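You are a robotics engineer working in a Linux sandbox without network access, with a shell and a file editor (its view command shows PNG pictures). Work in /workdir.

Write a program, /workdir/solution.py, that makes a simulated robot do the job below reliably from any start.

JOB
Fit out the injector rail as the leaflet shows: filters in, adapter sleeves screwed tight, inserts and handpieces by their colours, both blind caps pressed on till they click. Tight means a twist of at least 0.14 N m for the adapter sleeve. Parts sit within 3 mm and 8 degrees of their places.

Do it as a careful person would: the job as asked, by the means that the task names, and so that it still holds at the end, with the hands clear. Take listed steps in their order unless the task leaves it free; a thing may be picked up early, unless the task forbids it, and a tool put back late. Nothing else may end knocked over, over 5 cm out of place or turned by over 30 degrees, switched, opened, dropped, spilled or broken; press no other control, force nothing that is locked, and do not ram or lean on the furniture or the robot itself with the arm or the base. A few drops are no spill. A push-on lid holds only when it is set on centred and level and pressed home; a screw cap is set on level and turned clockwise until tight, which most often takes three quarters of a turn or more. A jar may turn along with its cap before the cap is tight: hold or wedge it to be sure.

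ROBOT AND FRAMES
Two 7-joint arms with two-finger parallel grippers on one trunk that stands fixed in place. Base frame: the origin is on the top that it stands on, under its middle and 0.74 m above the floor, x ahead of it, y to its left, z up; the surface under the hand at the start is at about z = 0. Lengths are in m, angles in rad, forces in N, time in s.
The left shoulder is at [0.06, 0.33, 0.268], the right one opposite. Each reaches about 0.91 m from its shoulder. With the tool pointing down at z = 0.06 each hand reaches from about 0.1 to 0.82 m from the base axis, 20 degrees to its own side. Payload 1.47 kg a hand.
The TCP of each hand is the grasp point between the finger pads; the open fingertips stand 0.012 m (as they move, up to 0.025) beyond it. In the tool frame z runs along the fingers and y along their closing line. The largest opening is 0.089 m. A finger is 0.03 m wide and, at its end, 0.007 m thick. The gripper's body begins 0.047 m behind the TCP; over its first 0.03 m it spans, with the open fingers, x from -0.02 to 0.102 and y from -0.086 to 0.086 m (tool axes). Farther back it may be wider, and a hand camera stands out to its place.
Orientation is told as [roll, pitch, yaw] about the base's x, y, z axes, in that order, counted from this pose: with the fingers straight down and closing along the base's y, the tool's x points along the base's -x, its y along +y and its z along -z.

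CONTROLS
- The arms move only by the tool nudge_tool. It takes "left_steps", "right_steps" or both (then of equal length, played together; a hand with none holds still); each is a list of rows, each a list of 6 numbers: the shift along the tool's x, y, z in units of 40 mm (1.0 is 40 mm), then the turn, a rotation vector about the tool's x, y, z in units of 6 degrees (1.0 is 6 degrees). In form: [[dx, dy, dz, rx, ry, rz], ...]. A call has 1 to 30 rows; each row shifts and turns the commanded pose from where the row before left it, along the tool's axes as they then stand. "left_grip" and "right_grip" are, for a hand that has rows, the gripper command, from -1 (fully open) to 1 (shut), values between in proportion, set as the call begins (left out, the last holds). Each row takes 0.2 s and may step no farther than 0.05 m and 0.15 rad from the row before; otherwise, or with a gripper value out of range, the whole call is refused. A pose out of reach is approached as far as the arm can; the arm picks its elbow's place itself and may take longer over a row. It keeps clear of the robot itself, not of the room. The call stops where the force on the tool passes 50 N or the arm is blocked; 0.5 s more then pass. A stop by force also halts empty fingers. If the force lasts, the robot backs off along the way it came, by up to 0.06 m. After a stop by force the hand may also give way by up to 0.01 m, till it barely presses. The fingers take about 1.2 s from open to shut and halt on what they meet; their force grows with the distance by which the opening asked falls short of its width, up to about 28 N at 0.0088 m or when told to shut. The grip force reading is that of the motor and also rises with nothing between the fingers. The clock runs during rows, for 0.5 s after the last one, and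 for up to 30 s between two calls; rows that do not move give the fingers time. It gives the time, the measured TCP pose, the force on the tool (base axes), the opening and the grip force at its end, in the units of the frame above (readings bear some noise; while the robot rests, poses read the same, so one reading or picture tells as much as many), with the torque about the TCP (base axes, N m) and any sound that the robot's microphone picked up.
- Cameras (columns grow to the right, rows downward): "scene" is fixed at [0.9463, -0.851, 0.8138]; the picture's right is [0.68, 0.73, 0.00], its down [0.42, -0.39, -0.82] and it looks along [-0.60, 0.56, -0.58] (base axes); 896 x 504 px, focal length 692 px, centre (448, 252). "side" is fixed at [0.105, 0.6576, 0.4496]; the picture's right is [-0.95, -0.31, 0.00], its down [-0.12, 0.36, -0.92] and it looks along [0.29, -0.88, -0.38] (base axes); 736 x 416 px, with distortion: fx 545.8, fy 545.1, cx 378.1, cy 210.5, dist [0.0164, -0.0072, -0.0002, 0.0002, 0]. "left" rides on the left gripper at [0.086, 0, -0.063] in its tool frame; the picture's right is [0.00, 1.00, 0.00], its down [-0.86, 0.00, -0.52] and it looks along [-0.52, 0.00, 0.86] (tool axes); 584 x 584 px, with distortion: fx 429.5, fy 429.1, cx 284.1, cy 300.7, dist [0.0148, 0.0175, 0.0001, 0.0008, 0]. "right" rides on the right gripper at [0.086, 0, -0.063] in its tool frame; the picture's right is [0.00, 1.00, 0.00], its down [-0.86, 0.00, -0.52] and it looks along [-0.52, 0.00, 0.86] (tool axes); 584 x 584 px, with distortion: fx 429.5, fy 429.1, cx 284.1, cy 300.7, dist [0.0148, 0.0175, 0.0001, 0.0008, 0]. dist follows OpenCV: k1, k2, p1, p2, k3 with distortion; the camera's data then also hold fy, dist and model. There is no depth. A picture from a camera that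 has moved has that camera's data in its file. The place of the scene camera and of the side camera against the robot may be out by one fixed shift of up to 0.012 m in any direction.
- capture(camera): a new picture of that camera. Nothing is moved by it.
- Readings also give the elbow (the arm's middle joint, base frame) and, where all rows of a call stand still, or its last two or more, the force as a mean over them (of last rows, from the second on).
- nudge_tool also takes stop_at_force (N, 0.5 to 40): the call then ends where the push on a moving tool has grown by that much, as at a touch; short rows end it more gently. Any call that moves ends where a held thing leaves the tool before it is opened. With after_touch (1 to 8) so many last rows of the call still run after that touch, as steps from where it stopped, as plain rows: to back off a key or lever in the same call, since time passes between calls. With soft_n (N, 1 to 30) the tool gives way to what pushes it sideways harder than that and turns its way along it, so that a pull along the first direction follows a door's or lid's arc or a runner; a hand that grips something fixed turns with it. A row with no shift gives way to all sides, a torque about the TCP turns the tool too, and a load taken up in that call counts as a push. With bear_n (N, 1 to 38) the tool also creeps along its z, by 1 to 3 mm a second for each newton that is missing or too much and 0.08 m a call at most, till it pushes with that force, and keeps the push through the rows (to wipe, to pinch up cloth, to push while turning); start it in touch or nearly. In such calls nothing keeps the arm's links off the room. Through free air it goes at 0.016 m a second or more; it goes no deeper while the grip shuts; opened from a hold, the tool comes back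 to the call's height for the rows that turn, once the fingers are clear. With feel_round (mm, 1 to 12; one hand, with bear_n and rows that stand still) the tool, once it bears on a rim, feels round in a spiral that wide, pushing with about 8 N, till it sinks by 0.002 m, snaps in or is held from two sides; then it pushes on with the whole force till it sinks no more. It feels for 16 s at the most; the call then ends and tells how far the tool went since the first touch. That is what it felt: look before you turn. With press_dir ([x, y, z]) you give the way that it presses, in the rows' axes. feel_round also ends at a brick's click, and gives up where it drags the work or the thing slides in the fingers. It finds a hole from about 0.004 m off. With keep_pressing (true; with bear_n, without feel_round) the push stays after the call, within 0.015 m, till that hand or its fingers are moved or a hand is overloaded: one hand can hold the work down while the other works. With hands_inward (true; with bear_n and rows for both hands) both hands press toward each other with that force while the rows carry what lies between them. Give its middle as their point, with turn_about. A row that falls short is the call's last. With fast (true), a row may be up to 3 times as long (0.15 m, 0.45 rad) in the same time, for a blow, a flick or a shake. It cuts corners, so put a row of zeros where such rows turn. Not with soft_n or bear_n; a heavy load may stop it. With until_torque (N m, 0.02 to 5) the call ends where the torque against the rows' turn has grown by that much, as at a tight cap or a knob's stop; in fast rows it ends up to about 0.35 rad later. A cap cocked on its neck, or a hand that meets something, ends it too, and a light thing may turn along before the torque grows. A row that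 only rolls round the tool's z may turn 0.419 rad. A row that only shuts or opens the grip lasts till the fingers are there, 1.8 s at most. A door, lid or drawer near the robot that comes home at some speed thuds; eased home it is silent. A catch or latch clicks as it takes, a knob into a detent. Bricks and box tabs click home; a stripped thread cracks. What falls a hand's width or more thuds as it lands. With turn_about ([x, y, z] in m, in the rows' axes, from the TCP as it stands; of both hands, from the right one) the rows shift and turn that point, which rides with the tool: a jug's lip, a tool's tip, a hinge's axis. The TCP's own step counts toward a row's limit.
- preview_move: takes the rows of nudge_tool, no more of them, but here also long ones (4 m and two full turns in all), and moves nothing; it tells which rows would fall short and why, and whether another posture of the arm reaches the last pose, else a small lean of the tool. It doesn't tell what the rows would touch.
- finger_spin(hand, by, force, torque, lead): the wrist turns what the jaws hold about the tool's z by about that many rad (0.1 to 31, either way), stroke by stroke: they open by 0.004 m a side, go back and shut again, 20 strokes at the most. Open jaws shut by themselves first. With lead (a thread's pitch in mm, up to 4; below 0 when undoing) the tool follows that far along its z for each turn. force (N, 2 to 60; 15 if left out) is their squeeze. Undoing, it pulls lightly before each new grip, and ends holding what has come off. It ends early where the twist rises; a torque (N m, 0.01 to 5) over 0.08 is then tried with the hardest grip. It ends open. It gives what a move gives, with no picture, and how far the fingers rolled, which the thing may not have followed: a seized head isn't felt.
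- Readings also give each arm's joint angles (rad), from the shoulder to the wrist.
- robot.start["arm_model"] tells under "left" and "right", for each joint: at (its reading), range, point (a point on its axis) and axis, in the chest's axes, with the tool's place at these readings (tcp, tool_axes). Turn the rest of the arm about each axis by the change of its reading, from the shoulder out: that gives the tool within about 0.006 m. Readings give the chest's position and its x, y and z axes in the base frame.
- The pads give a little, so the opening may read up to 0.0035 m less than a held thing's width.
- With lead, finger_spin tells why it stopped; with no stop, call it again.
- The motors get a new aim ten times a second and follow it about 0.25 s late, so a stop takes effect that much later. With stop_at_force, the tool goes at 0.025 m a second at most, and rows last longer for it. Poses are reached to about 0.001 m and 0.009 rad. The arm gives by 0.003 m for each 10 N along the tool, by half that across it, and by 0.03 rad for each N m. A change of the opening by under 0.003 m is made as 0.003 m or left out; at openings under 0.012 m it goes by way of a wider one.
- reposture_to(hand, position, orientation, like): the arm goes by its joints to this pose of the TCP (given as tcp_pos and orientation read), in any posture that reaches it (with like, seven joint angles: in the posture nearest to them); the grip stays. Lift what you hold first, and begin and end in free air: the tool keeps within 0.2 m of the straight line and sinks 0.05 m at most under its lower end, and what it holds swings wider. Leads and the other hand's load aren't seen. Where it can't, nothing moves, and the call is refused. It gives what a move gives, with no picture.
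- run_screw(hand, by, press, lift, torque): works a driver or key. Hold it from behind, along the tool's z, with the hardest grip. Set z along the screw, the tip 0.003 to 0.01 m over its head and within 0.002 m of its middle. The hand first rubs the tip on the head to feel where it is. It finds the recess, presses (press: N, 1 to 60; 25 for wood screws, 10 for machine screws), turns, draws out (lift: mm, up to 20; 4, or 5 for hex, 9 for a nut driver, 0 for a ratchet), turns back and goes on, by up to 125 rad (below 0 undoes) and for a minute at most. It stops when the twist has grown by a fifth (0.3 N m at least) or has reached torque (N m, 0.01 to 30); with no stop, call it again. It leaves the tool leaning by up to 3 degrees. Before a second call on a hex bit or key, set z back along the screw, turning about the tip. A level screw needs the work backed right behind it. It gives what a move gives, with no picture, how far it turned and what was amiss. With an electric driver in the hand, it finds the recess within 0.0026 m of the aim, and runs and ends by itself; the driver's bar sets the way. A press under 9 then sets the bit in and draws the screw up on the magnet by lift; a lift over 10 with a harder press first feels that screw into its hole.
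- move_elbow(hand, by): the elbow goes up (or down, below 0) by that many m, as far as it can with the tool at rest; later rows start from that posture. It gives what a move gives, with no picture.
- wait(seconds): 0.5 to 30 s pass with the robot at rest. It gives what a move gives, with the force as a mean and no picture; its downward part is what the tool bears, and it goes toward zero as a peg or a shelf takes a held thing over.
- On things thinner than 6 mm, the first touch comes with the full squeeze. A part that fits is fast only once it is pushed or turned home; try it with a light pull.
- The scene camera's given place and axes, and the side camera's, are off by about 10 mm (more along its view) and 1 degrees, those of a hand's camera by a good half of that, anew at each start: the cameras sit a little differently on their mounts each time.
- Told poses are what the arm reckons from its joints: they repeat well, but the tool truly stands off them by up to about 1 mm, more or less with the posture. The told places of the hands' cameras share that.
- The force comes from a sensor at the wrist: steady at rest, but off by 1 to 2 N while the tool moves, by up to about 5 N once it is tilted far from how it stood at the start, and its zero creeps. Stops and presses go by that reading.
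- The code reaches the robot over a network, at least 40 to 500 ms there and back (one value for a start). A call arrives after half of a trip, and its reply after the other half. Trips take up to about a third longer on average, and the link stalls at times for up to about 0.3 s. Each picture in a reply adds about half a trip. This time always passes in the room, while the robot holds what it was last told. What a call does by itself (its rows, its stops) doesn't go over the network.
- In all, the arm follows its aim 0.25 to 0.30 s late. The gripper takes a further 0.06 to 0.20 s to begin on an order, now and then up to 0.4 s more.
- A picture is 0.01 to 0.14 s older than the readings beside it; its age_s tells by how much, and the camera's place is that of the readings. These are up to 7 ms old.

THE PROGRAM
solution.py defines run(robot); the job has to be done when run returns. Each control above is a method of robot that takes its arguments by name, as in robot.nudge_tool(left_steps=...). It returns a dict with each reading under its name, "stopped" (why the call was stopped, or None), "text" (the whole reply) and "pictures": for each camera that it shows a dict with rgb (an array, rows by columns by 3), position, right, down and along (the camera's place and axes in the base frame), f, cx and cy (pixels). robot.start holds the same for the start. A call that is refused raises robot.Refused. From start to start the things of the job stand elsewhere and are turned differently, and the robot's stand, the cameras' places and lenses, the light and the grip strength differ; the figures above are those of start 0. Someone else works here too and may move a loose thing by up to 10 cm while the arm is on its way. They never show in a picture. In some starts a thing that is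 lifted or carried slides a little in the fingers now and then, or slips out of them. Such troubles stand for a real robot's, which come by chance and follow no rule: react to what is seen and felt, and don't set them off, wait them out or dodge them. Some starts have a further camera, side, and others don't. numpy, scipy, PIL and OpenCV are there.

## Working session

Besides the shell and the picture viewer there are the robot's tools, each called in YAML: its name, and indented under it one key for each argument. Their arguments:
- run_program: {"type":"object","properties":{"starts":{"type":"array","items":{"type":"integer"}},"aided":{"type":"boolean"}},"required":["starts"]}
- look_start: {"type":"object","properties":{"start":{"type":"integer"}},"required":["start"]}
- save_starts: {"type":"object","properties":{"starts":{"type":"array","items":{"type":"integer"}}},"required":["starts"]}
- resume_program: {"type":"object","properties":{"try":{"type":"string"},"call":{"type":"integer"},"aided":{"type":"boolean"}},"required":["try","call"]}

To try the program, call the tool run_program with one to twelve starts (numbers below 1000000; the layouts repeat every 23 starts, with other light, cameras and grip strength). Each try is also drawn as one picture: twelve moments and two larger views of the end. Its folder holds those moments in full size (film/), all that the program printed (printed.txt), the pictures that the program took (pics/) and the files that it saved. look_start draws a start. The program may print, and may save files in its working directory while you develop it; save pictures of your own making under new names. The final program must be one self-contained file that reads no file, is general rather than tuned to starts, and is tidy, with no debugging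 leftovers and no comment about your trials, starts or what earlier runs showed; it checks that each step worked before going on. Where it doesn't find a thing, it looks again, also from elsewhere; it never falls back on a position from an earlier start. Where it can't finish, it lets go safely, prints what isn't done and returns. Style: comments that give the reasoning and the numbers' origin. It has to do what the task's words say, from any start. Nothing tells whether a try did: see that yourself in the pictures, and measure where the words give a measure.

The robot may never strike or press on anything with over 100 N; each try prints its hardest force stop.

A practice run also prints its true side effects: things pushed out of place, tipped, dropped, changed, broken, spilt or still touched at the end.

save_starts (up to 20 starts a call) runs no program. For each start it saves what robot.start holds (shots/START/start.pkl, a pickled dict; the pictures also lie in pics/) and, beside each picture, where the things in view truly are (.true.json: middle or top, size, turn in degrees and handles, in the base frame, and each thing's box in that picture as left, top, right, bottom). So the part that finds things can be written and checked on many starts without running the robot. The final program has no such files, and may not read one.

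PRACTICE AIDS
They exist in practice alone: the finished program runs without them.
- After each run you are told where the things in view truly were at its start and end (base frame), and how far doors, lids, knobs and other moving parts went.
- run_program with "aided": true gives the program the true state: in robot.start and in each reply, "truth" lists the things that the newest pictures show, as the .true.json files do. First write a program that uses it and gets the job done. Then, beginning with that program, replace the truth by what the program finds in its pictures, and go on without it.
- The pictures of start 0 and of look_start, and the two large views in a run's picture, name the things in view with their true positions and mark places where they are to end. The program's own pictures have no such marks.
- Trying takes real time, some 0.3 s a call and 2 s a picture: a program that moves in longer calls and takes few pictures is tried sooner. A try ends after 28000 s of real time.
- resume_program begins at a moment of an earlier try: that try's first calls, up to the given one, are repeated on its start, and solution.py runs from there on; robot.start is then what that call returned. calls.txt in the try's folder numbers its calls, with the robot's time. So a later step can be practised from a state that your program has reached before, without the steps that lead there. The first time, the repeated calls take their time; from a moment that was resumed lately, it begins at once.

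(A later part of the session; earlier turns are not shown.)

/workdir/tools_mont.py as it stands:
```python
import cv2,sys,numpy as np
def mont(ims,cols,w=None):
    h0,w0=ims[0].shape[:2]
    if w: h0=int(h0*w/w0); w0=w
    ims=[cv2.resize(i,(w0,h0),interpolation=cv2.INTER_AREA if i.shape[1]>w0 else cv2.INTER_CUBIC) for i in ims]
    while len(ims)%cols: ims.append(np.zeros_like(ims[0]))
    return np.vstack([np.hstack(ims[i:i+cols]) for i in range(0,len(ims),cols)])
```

View /workdir/tmp/m0.png

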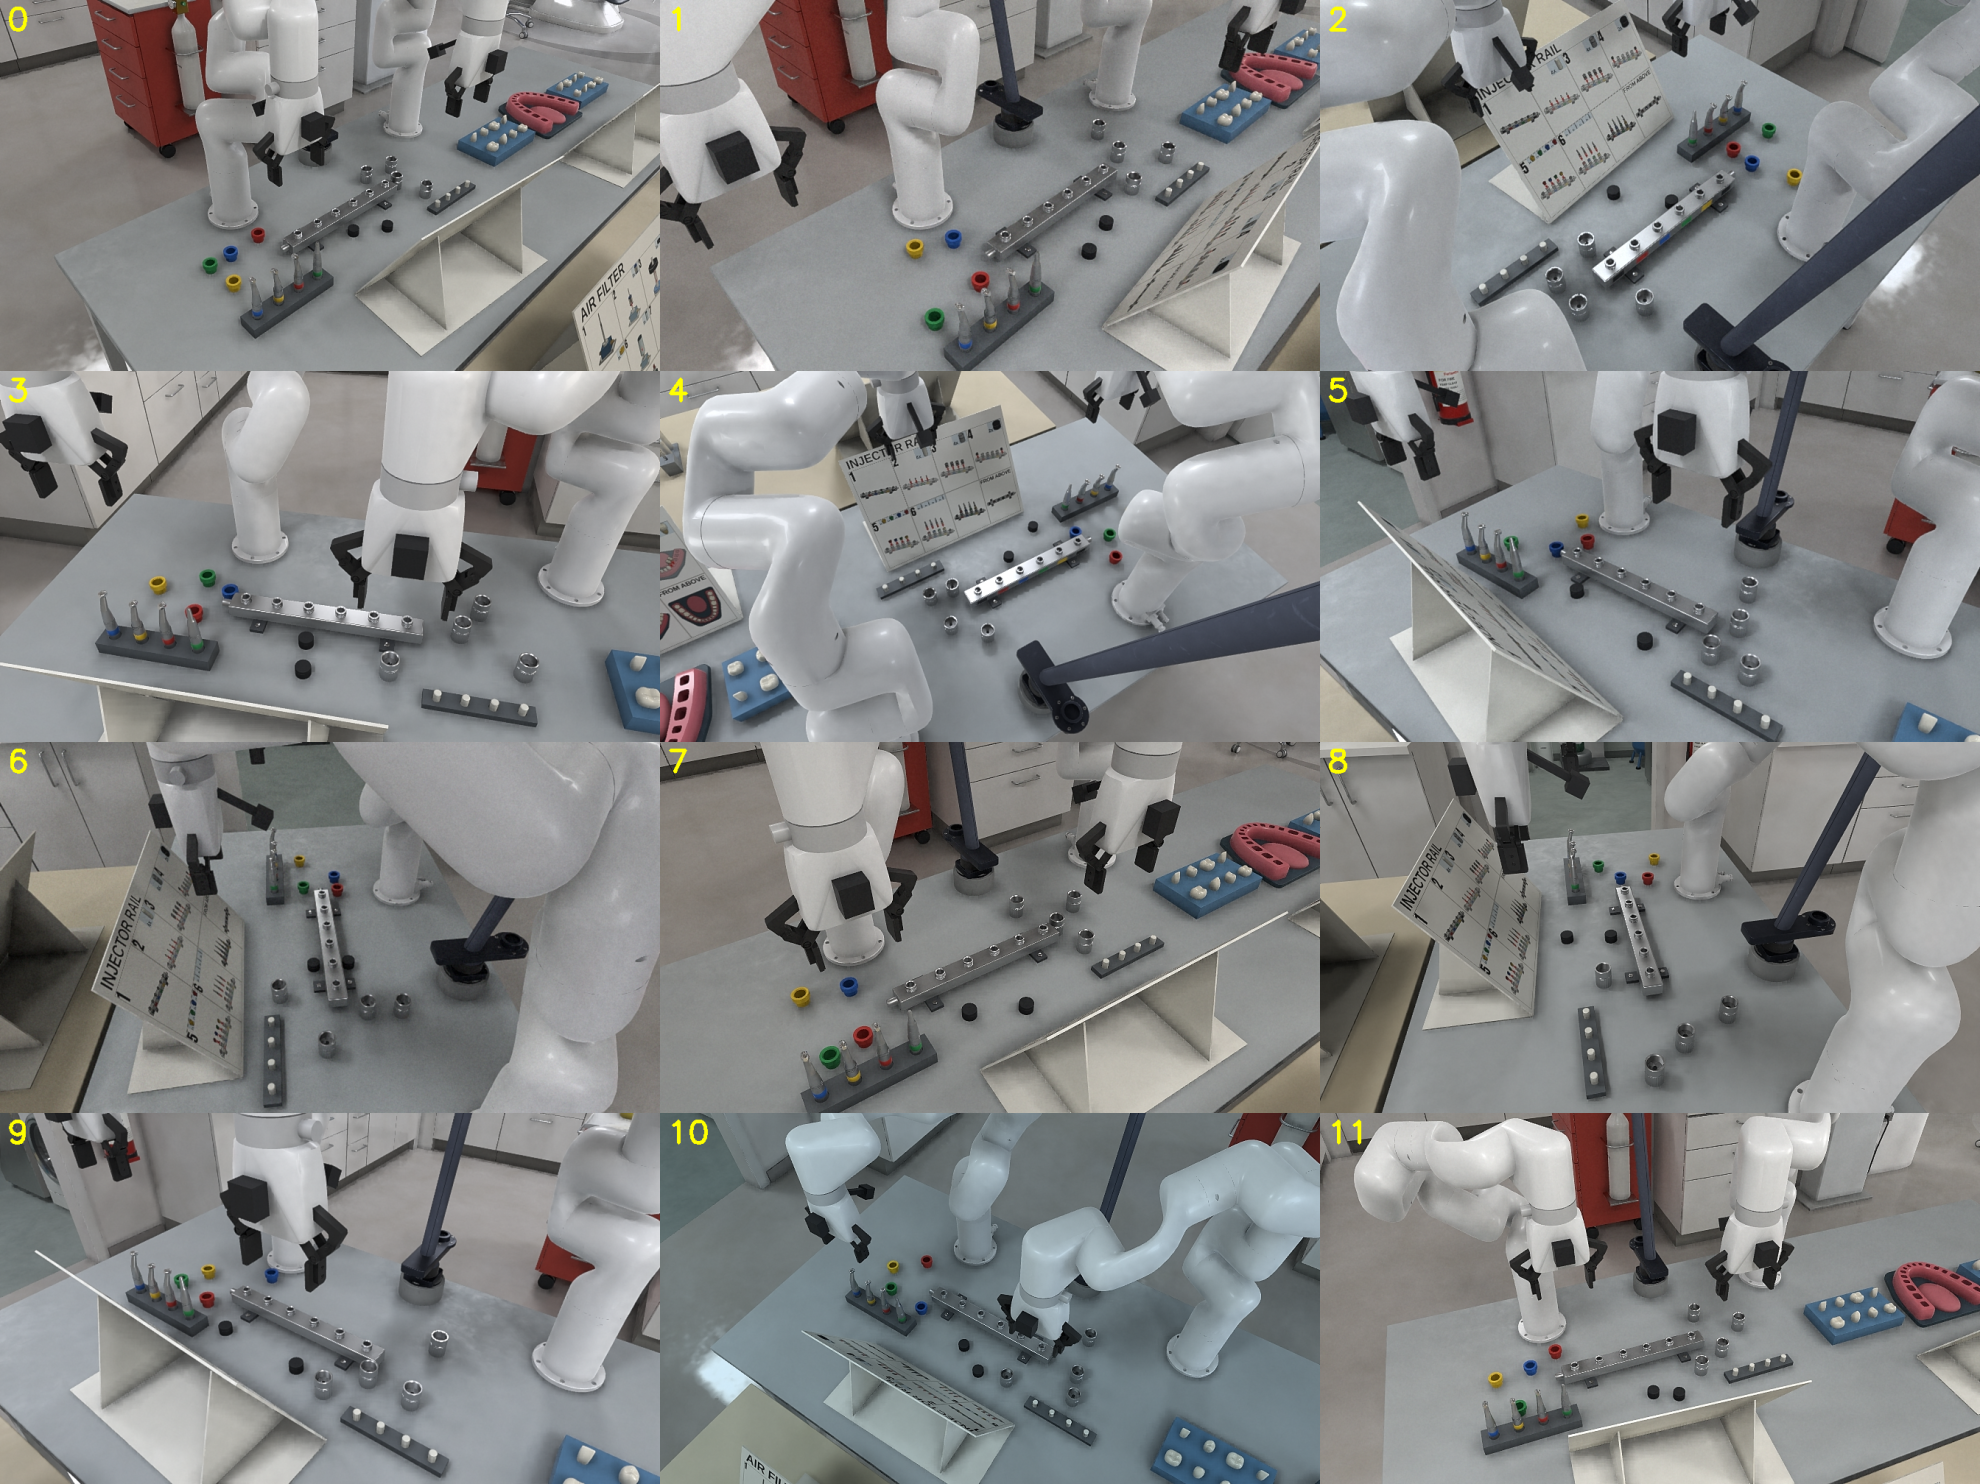

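View /workdir/tmp/m1.png

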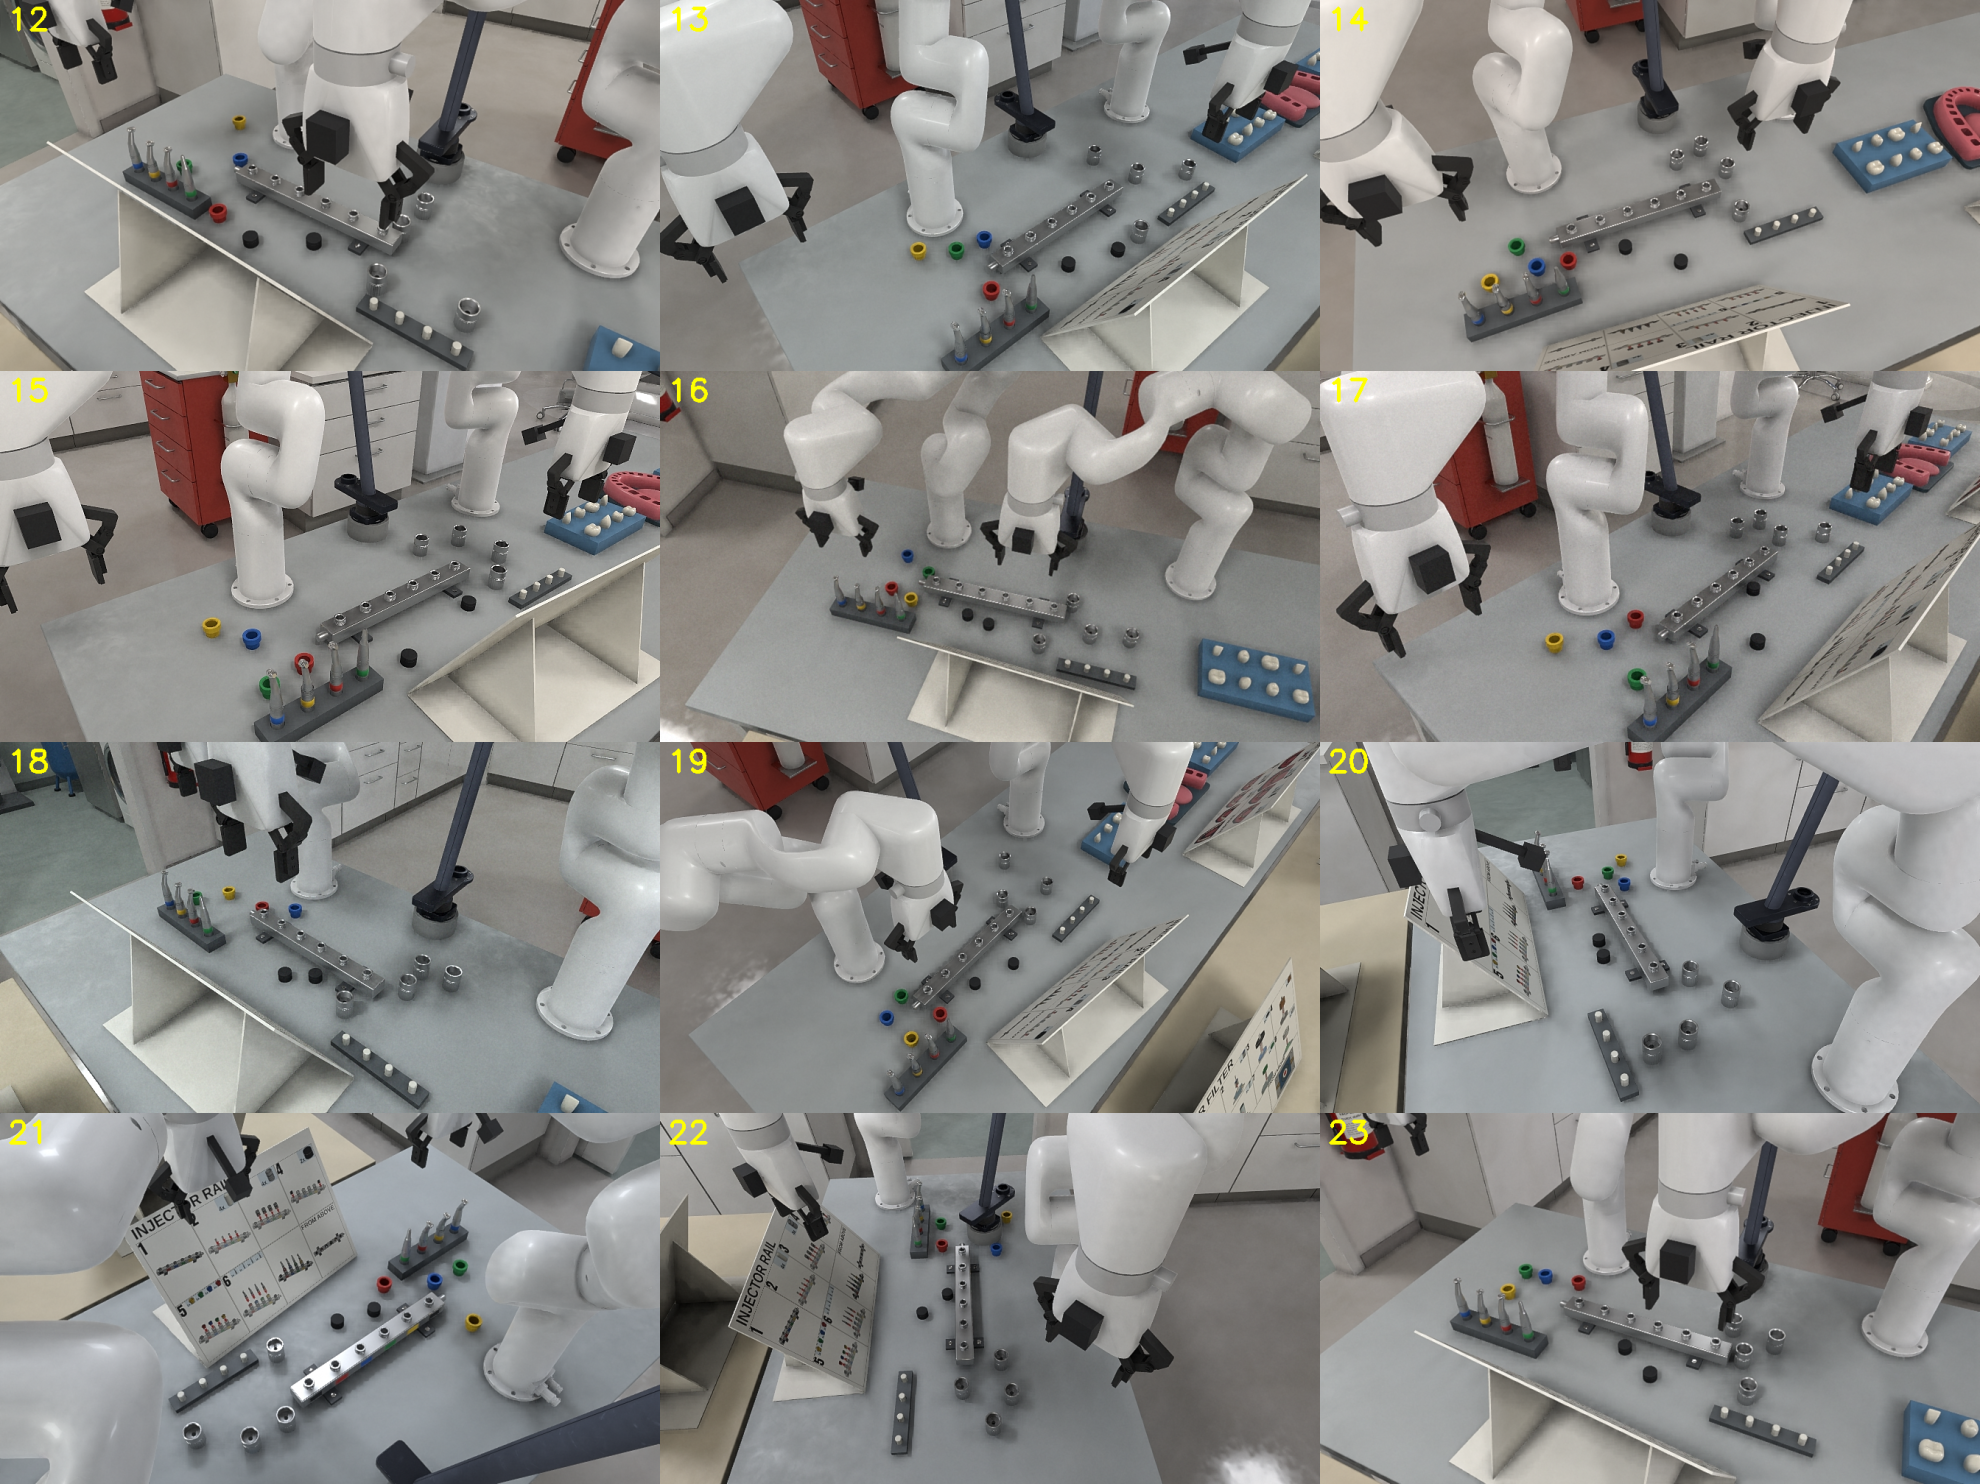

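```bash
cd /workdir; python3 - <<'E'
import json,pickle
for s in list(range(25))+[46]:
    t=json.load(open(f'/workdir/shots/{s}/pics/000_scene.true.json'))['things']
    g=lambda k:' '.join('%s(%.3f,%.3f)'%(x['name'][0] if k in('insert','handpiece') else '',*x['centre'][:2]) for x in sorted(t,key=lambda x:x['centre'][1]) if x['name'].endswith(k))
    print(s,'F',g('filter'),'\n   S',g('sleeve'),'\n   I',g('insert'),'\n   H',g('handpiece'))
E
python3 -c "
from tools_mont import *
ims=[]
for s in [0,2,4,21,22,7]:
    im=cv2.imread(f'shots/{s}/pics/000_side.png'); cv2.putText(im,str(s),(10,40),0,1.4,(0,255,255),3); ims.append(im)
cv2.imwrite(f'tmp/m0.png',mont(ims,2,900))
"
```

```text
0 F (0.395,0.069) (0.395,0.113) (0.395,0.157) (0.395,0.201) 
   S (0.184,0.025) (0.259,0.065) (0.338,0.093) (0.197,0.113) 
   I g(0.194,-0.481) y(0.272,-0.473) b(0.192,-0.426) r(0.183,-0.343) 
   H b(0.382,-0.493) y(0.382,-0.441) r(0.382,-0.389) g(0.385,-0.337)
1 F (0.395,0.069) (0.395,0.113) (0.395,0.157) (0.395,0.201) 
   S (0.327,0.036) (0.236,0.110) (0.145,0.153) (0.316,0.189) 
   I g(0.305,-0.491) y(0.154,-0.418) r(0.298,-0.383) b(0.184,-0.349) 
   H b(0.382,-0.493) y(0.382,-0.441) r(0.382,-0.389) g(0.385,-0.337)
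2 F (0.395,0.069) (0.395,0.113) (0.395,0.157) (0.395,0.201) 
   S (0.338,0.008) (0.172,0.012) (0.316,0.098) (0.243,0.102) 
   I g(0.300,-0.507) y(0.169,-0.427) r(0.315,-0.398) b(0.259,-0.394) 
   H b(0.382,-0.493) y(0.382,-0.441) r(0.382,-0.389) g(0.385,-0.337)
3 F (0.395,0.069) (0.395,0.113) (0.395,0.157) (0.395,0.201) 
   S (0.355,-0.011) (0.247,0.107) (0.185,0.144) (0.313,0.213) 
   I y(0.239,-0.485) g(0.200,-0.396) r(0.299,-0.383) b(0.232,-0.336) 
   H b(0.382,-0.493) y(0.382,-0.441) r(0.382,-0.389) g(0.385,-0.337)
4 F (0.395,0.069) (0.395,0.113) (0.395,0.157) (0.395,0.201) 
   S (0.165,0.039) (0.312,0.057) (0.223,0.105) (0.317,0.115) 
   I y(0.286,-0.500) g(0.252,-0.395) r(0.186,-0.361) b(0.304,-0.317) 
   H b(0.382,-0.493) y(0.382,-0.441) r(0.382,-0.389) g(0.385,-0.337)
5 F (0.395,0.069) (0.395,0.113) (0.395,0.157) (0.395,0.201) 
   S (0.145,0.050) (0.324,0.070) (0.239,0.078) (0.325,0.141) 
   I g(0.302,-0.465) y(0.135,-0.402) b(0.258,-0.364) r(0.195,-0.329) 
   H b(0.382,-0.493) y(0.382,-0.441) r(0.382,-0.389) g(0.385,-0.337)
6 F (0.395,0.069) (0.395,0.113) (0.395,0.157) (0.395,0.201) 
   S (0.379,-0.002) (0.209,0.057) (0.142,0.062) (0.296,0.131) 
   I y(0.312,-0.491) b(0.221,-0.398) g(0.309,-0.359) r(0.220,-0.338) 
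   H b(0.382,-0.493) y(0.382,-0.441) r(0.382,-0.389) g(0.385,-0.337)
7 F (0.395,0.069) (0.395,0.113) (0.395,0.156) (0.395,0.201) 
   S (0.153,0.021) (0.251,0.058) (0.326,0.075) (0.207,0.143) 
   I y(0.160,-0.466) g(0.317,-0.460) r(0.307,-0.400) b(0.183,-0.381) 
   H b(0.382,-0.493) y(0.382,-0.441) r(0.382,-0.389) g(0.385,-0.337)
8 F (0.395,0.069) (0.395,0.113) (0.395,0.157) (0.395,0.201) 
   S (0.353,-0.019) (0.142,0.114) (0.236,0.159) (0.300,0.209) 
   I y(0.146,-0.484) g(0.312,-0.473) b(0.260,-0.395) r(0.187,-0.379) 
   H b(0.382,-0.493) y(0.382,-0.441) r(0.382,-0.389) g(0.385,-0.337)
9 F (0.395,0.069) (0.395,0.113) (0.395,0.157) (0.395,0.201) 
   S (0.376,-0.011) (0.310,0.041) (0.163,0.111) (0.311,0.125) 
   I g(0.299,-0.466) y(0.234,-0.445) r(0.314,-0.364) b(0.160,-0.312) 
   H b(0.382,-0.493) y(0.382,-0.441) r(0.382,-0.389) g(0.385,-0.337)
10 F (0.395,0.069) (0.395,0.113) (0.395,0.157) (0.395,0.201) 
   S (0.376,-0.022) (0.164,0.094) (0.275,0.116) (0.333,0.136) 
   I y(0.251,-0.481) g(0.315,-0.435) r(0.184,-0.413) b(0.322,-0.325) 
   H b(0.382,-0.493) y(0.382,-0.441) r(0.382,-0.389) g(0.385,-0.337)
11 F (0.395,0.069) (0.395,0.113) (0.395,0.157) (0.395,0.200) 
   S (0.351,0.000) (0.169,0.062) (0.313,0.074) (0.242,0.157) 
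   I y(0.221,-0.471) g(0.323,-0.432) b(0.210,-0.387) r(0.177,-0.319) 
   H b(0.382,-0.493) y(0.382,-0.441) r(0.382,-0.389) g(0.385,-0.337)
12 F (0.395,0.069) (0.395,0.113) (0.395,0.157) (0.395,0.201) 
   S (0.229,0.028) (0.149,0.036) (0.354,0.050) (0.337,0.193) 
   I y(0.114,-0.471) g(0.316,-0.437) b(0.232,-0.357) r(0.380,-0.274) 
   H b(0.382,-0.493) y(0.382,-0.441) r(0.382,-0.389) g(0.385,-0.337)
13 F (0.395,0.069) (0.395,0.113) (0.395,0.157) (0.395,0.201) 
   S (0.389,-0.032) (0.154,0.086) (0.266,0.111) (0.335,0.217) 
   I y(0.134,-0.419) r(0.304,-0.364) g(0.183,-0.358) b(0.195,-0.295) 
   H b(0.382,-0.493) y(0.382,-0.441) r(0.382,-0.389) g(0.385,-0.337)
14 F (0.395,0.069) (0.395,0.113) (0.395,0.157) (0.395,0.201) 
   S (0.158,-0.013) (0.140,0.056) (0.338,0.058) (0.222,0.084) 
   I y(0.314,-0.465) g(0.253,-0.404) b(0.312,-0.375) r(0.321,-0.314) 
   H b(0.382,-0.493) y(0.382,-0.441) r(0.382,-0.389) g(0.385,-0.337)
15 F (0.395,0.069) (0.395,0.113) (0.395,0.157) (0.395,0.201) 
   S (0.145,0.036) (0.329,0.072) (0.166,0.140) (0.268,0.160) 
   I y(0.125,-0.472) g(0.309,-0.461) b(0.194,-0.428) r(0.298,-0.389) 
   H b(0.382,-0.493) y(0.382,-0.441) r(0.382,-0.389) g(0.385,-0.337)
16 F (0.395,0.069) (0.395,0.113) (0.395,0.157) (0.395,0.201) 
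   S (0.363,-0.005) (0.227,0.051) (0.305,0.106) (0.290,0.199) 
   I b(0.187,-0.403) r(0.301,-0.400) y(0.321,-0.339) g(0.229,-0.327) 
   H b(0.382,-0.493) y(0.382,-0.441) r(0.382,-0.389) g(0.385,-0.337)
17 F (0.395,0.069) (0.394,0.114) (0.395,0.157) (0.395,0.201) 
   S (0.147,0.075) (0.244,0.117) (0.167,0.148) (0.314,0.200) 
   I y(0.129,-0.474) g(0.301,-0.435) b(0.193,-0.405) r(0.193,-0.327) 
   H b(0.382,-0.493) y(0.382,-0.441) r(0.382,-0.389) g(0.385,-0.337)
18 F (0.395,0.069) (0.395,0.113) (0.395,0.157) (0.395,0.201) 
   S (0.339,0.018) (0.160,0.067) (0.226,0.077) (0.149,0.129) 
   I g(0.313,-0.499) y(0.243,-0.456) r(0.232,-0.338) b(0.185,-0.272) 
   H b(0.382,-0.493) y(0.382,-0.441) r(0.382,-0.389) g(0.385,-0.337)
19 F (0.395,0.069) (0.395,0.113) (0.395,0.157) (0.395,0.201) 
   S (0.212,0.046) (0.304,0.051) (0.126,0.158) (0.274,0.160) 
   I b(0.235,-0.395) y(0.316,-0.394) g(0.220,-0.334) r(0.322,-0.308) 
   H b(0.382,-0.493) y(0.382,-0.441) r(0.382,-0.389) g(0.385,-0.337)
20 F (0.395,0.069) (0.395,0.113) (0.396,0.157) (0.395,0.201) 
   S (0.199,0.037) (0.154,0.114) (0.269,0.166) (0.336,0.168) 
   I y(0.166,-0.453) g(0.223,-0.400) r(0.311,-0.383) b(0.202,-0.329) 
   H b(0.382,-0.493) y(0.382,-0.441) r(0.382,-0.389) g(0.385,-0.337)
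21 F (0.395,0.069) (0.395,0.113) (0.395,0.157) (0.395,0.201) 
   S (0.370,0.013) (0.240,0.078) (0.247,0.146) (0.312,0.219) 
   I g(0.303,-0.428) b(0.309,-0.355) y(0.184,-0.340) r(0.369,-0.264) 
   H b(0.382,-0.493) y(0.382,-0.441) r(0.382,-0.389) g(0.385,-0.337)
22 F (0.470,0.194) (0.501,0.225) (0.532,0.256) (0.563,0.287) 
   S (0.406,0.304) (0.301,0.321) (0.349,0.390) (0.421,0.403) 
   I g(0.062,-0.117) r(0.126,-0.045) y(-0.088,0.010) b(0.039,0.080) 
   H b(0.063,-0.194) y(0.100,-0.158) r(0.136,-0.121) g(0.175,-0.086)
23 F (0.395,0.069) (0.395,0.113) (0.395,0.157) (0.395,0.201) 
   S (0.184,0.025) (0.259,0.065) (0.338,0.094) (0.197,0.113) 
   I g(0.194,-0.481) y(0.273,-0.473) b(0.192,-0.426) r(0.183,-0.343) 
   H b(0.382,-0.493) y(0.382,-0.441) r(0.382,-0.389) g(0.385,-0.337)
24 F (0.395,0.069) (0.395,0.113) (0.395,0.157) (0.395,0.201) 
   S (0.327,0.036) (0.236,0.110) (0.145,0.153) (0.316,0.189) 
   I g(0.305,-0.491) y(0.154,-0.418) r(0.298,-0.383) b(0.184,-0.349) 
   H b(0.382,-0.493) y(0.382,-0.441) r(0.382,-0.389) g(0.385,-0.337)
46 F (0.395,0.069) (0.395,0.113) (0.395,0.157) (0.395,0.201) 
   S (0.184,0.025) (0.259,0.065) (0.338,0.093) (0.197,0.113) 
   I g(0.194,-0.481) y(0.272,-0.473) b(0.192,-0.426) r(0.183,-0.343) 
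   H b(0.382,-0.493) y(0.382,-0.441) r(0.382,-0.389) g(0.385,-0.337)
```

View /workdir/tmp/m0.png

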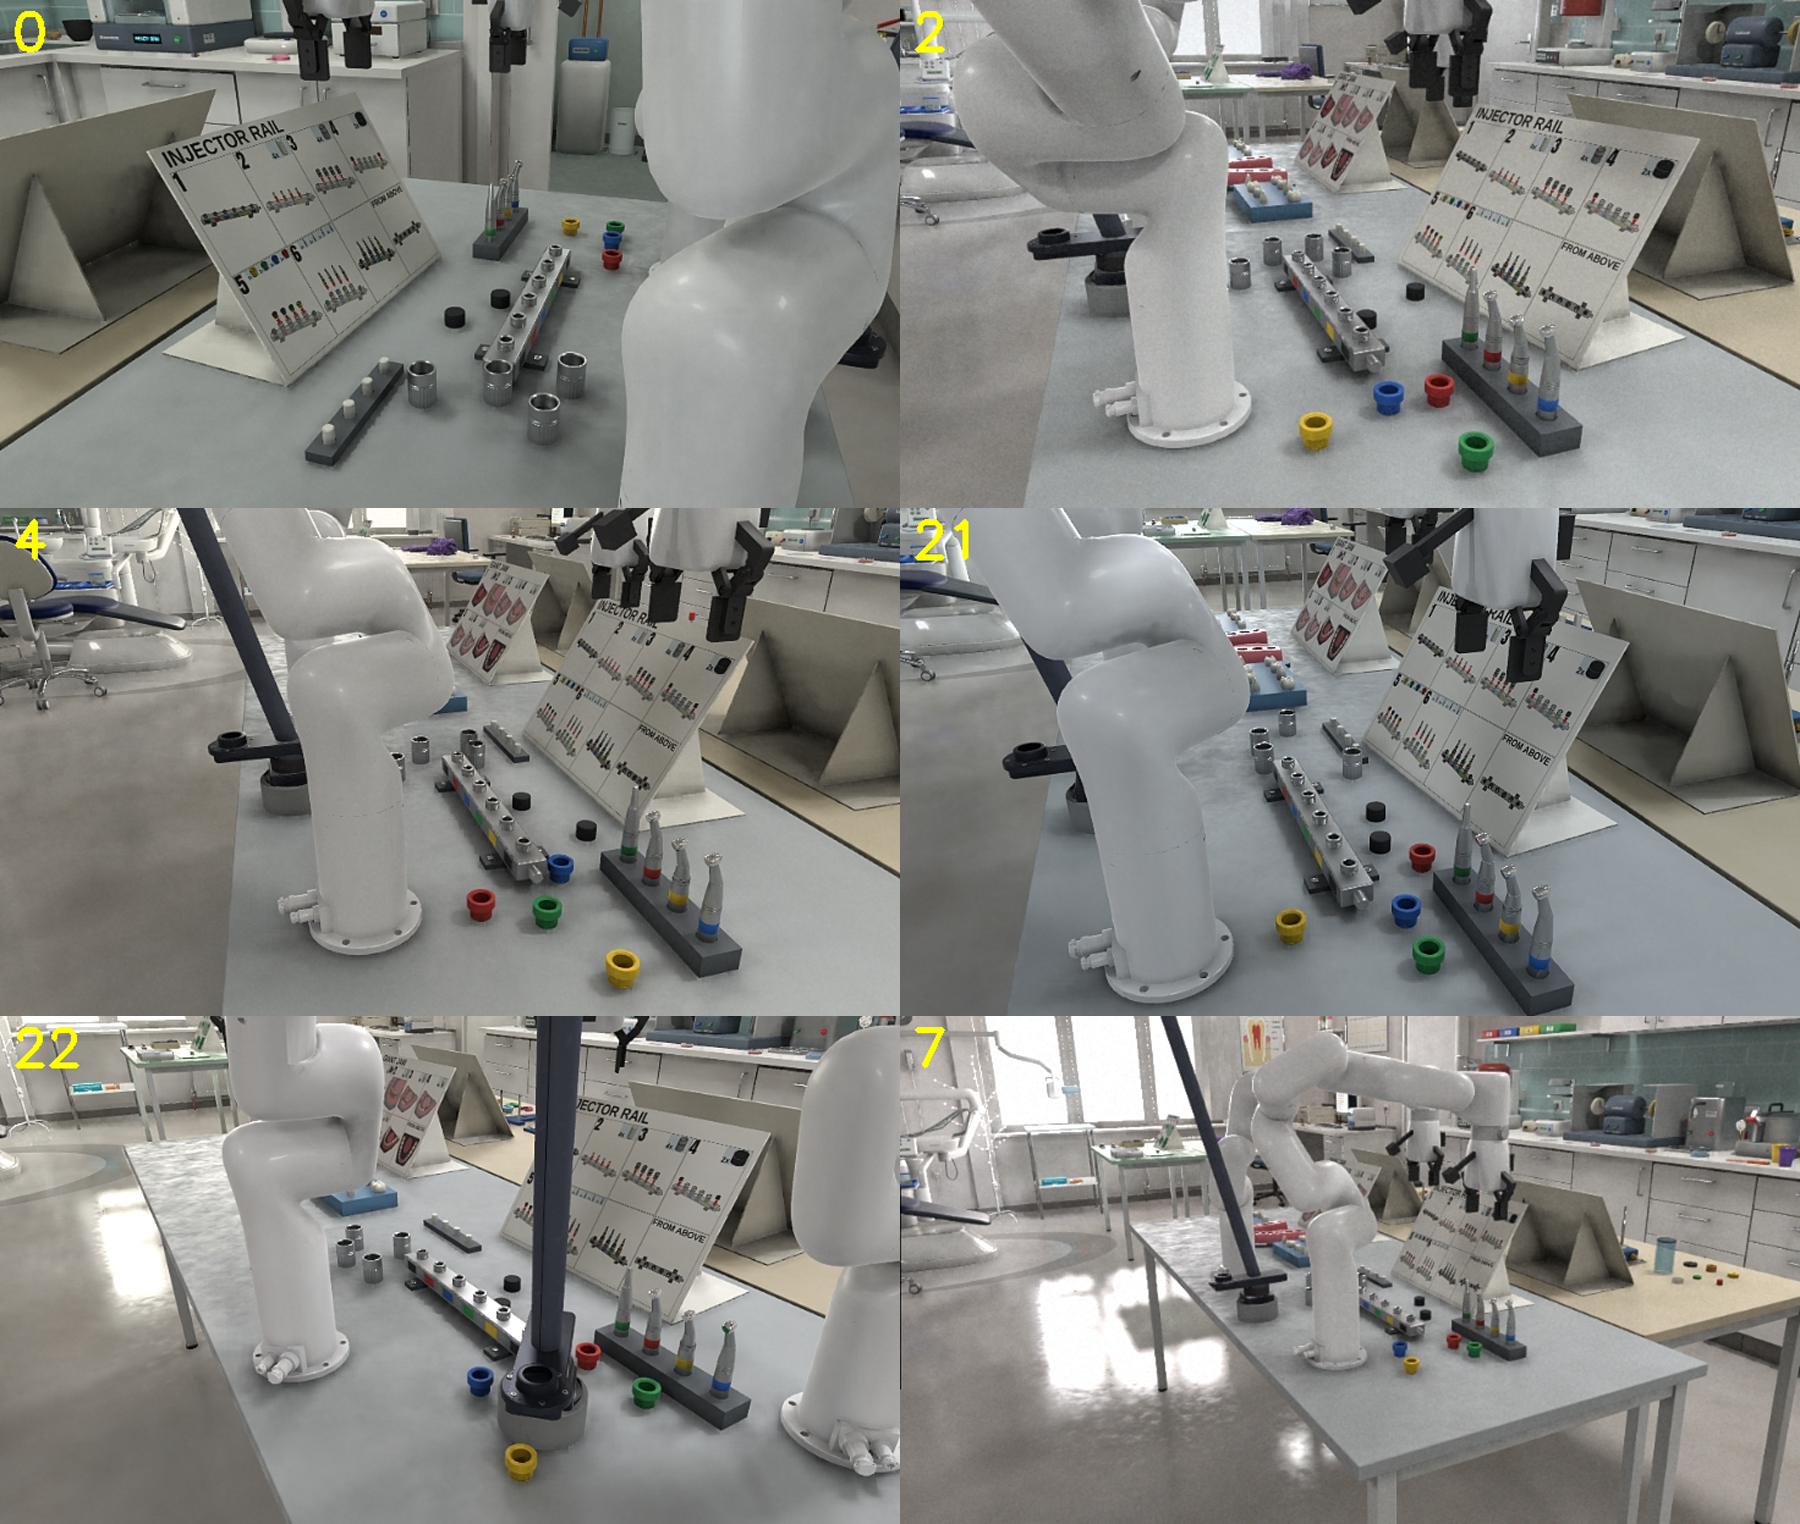

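```bash
cd /workdir; mkdir -p dev; cat > dev/lib0.py <<'E'
import numpy as np, cv2, pickle, time, os
from scipy.spatial.transform import Rotation as Rot
np.set_printoptions(precision=4, suppress=True, linewidth=160)
R0=np.diag([-1.,1,-1])
def ori(rpy): return Rot.from_euler('xyz',rpy).as_matrix()@R0
def down(yaw,pitch=0,roll=0): return Rot.from_euler('z',yaw).as_matrix()@Rot.from_euler('xy',[roll,pitch]).as_matrix()@R0
class Arm:
    def __init__(s,robot,side):
        s.r=robot; s.side=side; s.take(robot.start)
    def take(s,d):
        s.d=d; s.p=np.array(d[s.side+'_tcp_pos']); s.R=ori(d[s.side+'_orientation'])
        s.w=d[s.side+'_width']; s.f=np.array(d[s.side+'_contact_force']); s.t=np.array(d[s.side+'_wrist_torque']); s.q=np.array(d[s.side+'_joint angles'])
        return d
    def rows(s,p,R,step=0.04,turn=0.14,p0=None,Ra=None):
        p0=s.p if p0 is None else p0; Ra=s.R if Ra is None else Ra
        rv=Rot.from_matrix(Ra.T@R).as_rotvec(); d=np.array(p)-p0
        n=max(1,int(np.ceil(max(np.linalg.norm(d)/step,np.linalg.norm(rv)/turn))))
        out=[]
        for i in range(n):
            Ri=Ra@Rot.from_rotvec(rv*i/n).as_matrix()
            out.append([*map(float,Ri.T@d/n/0.04),*map(float,rv/n/np.radians(6))])
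        return out
    def nudge(s,rows,grip=None,**k):
        a={s.side+'_steps':rows}
        if grip is not None: a[s.side+'_grip']=float(grip)
        return s.take(s.r.nudge_tool(**a,**k))
    def go(s,p,R=None,grip=None,step=0.04,**k):
        R=s.R if R is None else R
        rows=s.rows(p,R,step)
        for i in range(0,len(rows),30):
            d=s.nudge(rows[i:i+30],grip,**k)
        return d
    def show(s,tag=''):
        print(tag,'t',s.d['clock'],'p',s.p,'rpy',s.d[s.side+'_orientation'],'w',s.w,'F',s.f,'T',s.t,'q',s.q,'stop',s.d['stopped'],'pics',list(s.d.get('pictures',{})))
    def snap(s,name):
        d=s.take(s.r.capture(camera=s.side)) if False else s.r.capture(camera=s.side)
        pic=d['pictures'][s.side]
        cv2.imwrite(name+'.png',pic['rgb'][...,::-1])
        pickle.dump(dict(pic=pic,d={k:v for k,v in d.items() if k!='pictures'},p=s.p,R=s.R,w=s.w,q=s.q),open(name+'.pkl','wb'))
        return d
E
cat > dev/e1.py <<'E'
def run(robot):
    print([m for m in dir(robot) if not m.startswith('_')], os.getcwd(), os.listdir('.'))
    L=Arm(robot,'left'); R=Arm(robot,'right')
    d=L.go([0.35,0.25,0.30],down(0)); L.show('L'); print(d['text']); print(d.keys())
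    # leaflet
    for i,(y,z,x) in enumerate([(-0.1,0.22,0.40),(-0.2,0.26,0.46),(-0.02,0.26,0.46),(-0.2,0.16,0.40),(-0.04,0.16,0.40)]):
        R.go([R.p[0],R.p[1],max(R.p[2],0.2)])
        R.go([x,y,z],down(0,-0.3)); R.show('leaf')
        d=R.snap(f'leaf{i}')
    print(d['text'],d.keys())
    for i,(x,y,z) in enumerate([(0.25,-0.14,0.25),(0.22,-0.14,0.12),(0.23,-0.22,0.08),(0.23,-0.07,0.08),(0.2,-0.42,0.1),(0.30,-0.42,0.16)]):
        R.go([x,y,max(z,R.p[2],0.15)],down(0)); R.go([x,y,z],down(0)); R.show('rail'); R.snap(f'rail{i}')
    for i,(x,y,z) in enumerate([(0.25,0.1,0.2),(0.33,0.1,0.09),(0.38,0.13,0.06)]):
        L.go([x,y,max(z,L.p[2])],down(0)); L.go([x,y,z],down(0)); L.show('L'); L.snap(f'left{i}')
E
cat dev/lib0.py dev/e1.py > solution.py
```

```text
(no output)
```

run_program:
  starts: [0]
  aided: true

```text
start 0: the program ran to its end; ended at 45 s after 43 calls; force stops 0; side effects: none; picture: runs/003_start0/film.png
truly, at the start (base frame, m): ceramic filter middle [0.395, 0.201, 0.016], turned -90.0 degrees; red insert middle [0.183, -0.343, 0.013], turned -77.0 degrees; red-banded handpiece middle [0.382, -0.389, 0.063], turned -180.0 degrees; ceramic filter middle [0.395, 0.157, 0.016], turned -90.0 degrees; blue insert middle [0.192, -0.426, 0.013], turned -68.0 degrees; blue-banded handpiece middle [0.382, -0.493, 0.066], turned 180.0 degrees; ceramic filter middle [0.395, 0.113, 0.016], turned -90.0 degrees; green insert middle [0.194, -0.481, 0.013], turned -95.0 degrees; green-banded handpiece middle [0.385, -0.337, 0.066], turned -180.0 degrees; ceramic filter middle [0.395, 0.069, 0.016], turned -90.0 degrees; yellow insert middle [0.272, -0.473, 0.013], turned -80.0 degrees; yellow-banded handpiece middle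 [0.382, -0.441, 0.06], turned -180.0 degrees; adapter sleeve middle [0.259, 0.065, 0.022], turned -127.0 degrees; adapter sleeve middle [0.197, 0.113, 0.022], turned -116.0 degrees; adapter sleeve middle [0.184, 0.025, 0.022], turned -63.0 degrees; adapter sleeve middle [0.338, 0.093, 0.022], turned -74.0 degrees
truly, at the end (base frame, m): ceramic filter middle [0.395, 0.201, 0.016], turned -90.0 degrees; red insert middle [0.183, -0.343, 0.013], turned -77.0 degrees; red-banded handpiece middle [0.382, -0.389, 0.063], turned -180.0 degrees; ceramic filter middle [0.395, 0.157, 0.016], turned -90.0 degrees; blue insert middle [0.192, -0.426, 0.013], turned -68.0 degrees; blue-banded handpiece middle [0.382, -0.493, 0.066], turned 180.0 degrees; ceramic filter middle [0.395, 0.113, 0.016], turned -90.0 degrees; green insert middle [0.194, -0.481, 0.013], turned -95.0 degrees; green-banded handpiece middle [0.385, -0.337, 0.066], turned -180.0 degrees; ceramic filter middle [0.395, 0.069, 0.016], turned -90.0 degrees; yellow insert middle [0.272, -0.473, 0.013], turned -80.0 degrees; yellow-banded handpiece middle [0.382, -0.441, 0.06], turned -180.0 degrees; adapter sleeve middle [0.259, 0.065, 0.022], turned -127.0 degrees; adapter sleeve middle [0.197, 0.113, 0.022], turned -116.0 degrees; adapter sleeve middle [0.184, 0.025, 0.022], turned -63.0 degrees; adapter sleeve middle [0.338, 0.093, 0.022], turned -74.0 degrees
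8  1.162  3.068] stop None pics []
leaf t 8.4 p [ 0.4607 -0.2002  0.2605] rpy [0.002, -0.298, -0.002] w 0.0889 F [0.1 0.3 0.1] T [-0.05  0.01 -0.02] q [-0.939 -0.899  1.026  2.356  0.836  1.131  2.834] stop None pics []
leaf t 12.6 p [ 0.4596 -0.0198  0.26  ] rpy [-0.002, -0.297, 0.004] w 0.0889 F [-0.1  0.3  0.3] T [-0.04  0.   -0.02] q [-1.541 -1.902  0.73   1.974  1.679  2.168  2.983] stop None pics []
leaf t 14.9 p [ 0.4525 -0.0413  0.2488] rpy [0.002, -0.298, 0.004] w 0.0889 F [-0.1  0.3  0.5] T [-0.03  0.   -0.03] q [-1.564 -1.984  0.696  2.068  1.709  2.224  2.936] stop None pics []
leaf t 17.1 p [ 0.4525 -0.0413  0.2479] rpy [0.0, -0.296, 0.003] w 0.0889 F [0.  0.1 0.2] T [-0.02  0.01 -0.01] q [-1.564 -1.984  0.698  2.066  1.707  2.224  2.936] stop None pics []
taken dict_keys(['stopped', 'text', 'taken', 'truth', 'pictures'])
rail t 19.4 p [ 0.4435 -0.0457  0.2481] rpy [0.0, -0.284, 0.004] w 0.0889 F [-0.1  0.5 -0.2] T [-0.07 -0.03 -0.03] q [-1.578 -2.005  0.668  2.087  1.707  2.269  2.923] stop None pics []
rail t 21.7 p [ 0.4435 -0.0457  0.2481] rpy [0.0, -0.284, 0.004] w 0.0889 F [-0.2  0.5 -0.2] T [-0.05 -0.04 -0.02] q [-1.578 -2.007  0.668  2.087  1.707  2.269  2.923] stop None pics []
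rail t 23.9 p [ 0.4435 -0.0457  0.2481] rpy [0.0, -0.284, 0.004] w 0.0889 F [-0.2  0.4 -0.1] T [-0.06 -0.04 -0.02] q [-1.578 -2.007  0.668  2.087  1.707  2.269  2.923] stop None pics []
rail t 26.2 p [ 0.4435 -0.0457  0.2481] rpy [0.0, -0.284, 0.004] w 0.0889 F [-0.2  0.4 -0.2] T [-0.04 -0.04 -0.02] q [-1.578 -2.007  0.668  2.087  1.707  2.269  2.923] stop None pics []
rail t 28.4 p [ 0.4435 -0.0457  0.2481] rpy [0.0, -0.284, 0.004] w 0.0889 F [-0.2  0.4 -0.3] T [-0.05 -0.04 -0.02] q [-1.578 -2.007  0.668  2.087  1.707  2.269  2.923] stop None pics []
rail t 33.4 p [ 0.2993 -0.4206  0.1599] rpy [-0.001, 0.007, -0.007] w 0.0889 F [-0.2  0.3  0.3] T [-0.03 -0.04 -0.01] q [-1.707 -1.587  1.016  2.721  1.054  1.803  1.806] stop None pics []
L t 36.8 p [0.2502 0.0998 0.1996] rpy [-0.005, 0.004, -0.002] w 0.0889 F [ 0.   0.2 -0.1] T [-0.03 -0.02  0.  ] q [ 0.475 -0.616  0.367  2.639  0.241  1.098 -2.477] stop None pics []
L t 41.3 p [0.3311 0.1006 0.0896] rpy [0.002, 0.002, 0.0] w 0.0889 F [0.2 0.1 0.1] T [-0.02  0.03  0.  ] q [ 0.37  -0.14   0.34   2.635  0.077  0.642 -2.496] stop None pics []
L t 44.7 p [0.3794 0.1292 0.0599] rpy [0.0, -0.004, 0.0] w 0.0889 F [ 0.1  0.  -0.1] T [0.   0.02 0.  ] q [ 0.298  0.017  0.264  2.583 -0.01   0.539 -2.573] stop None pics []
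```

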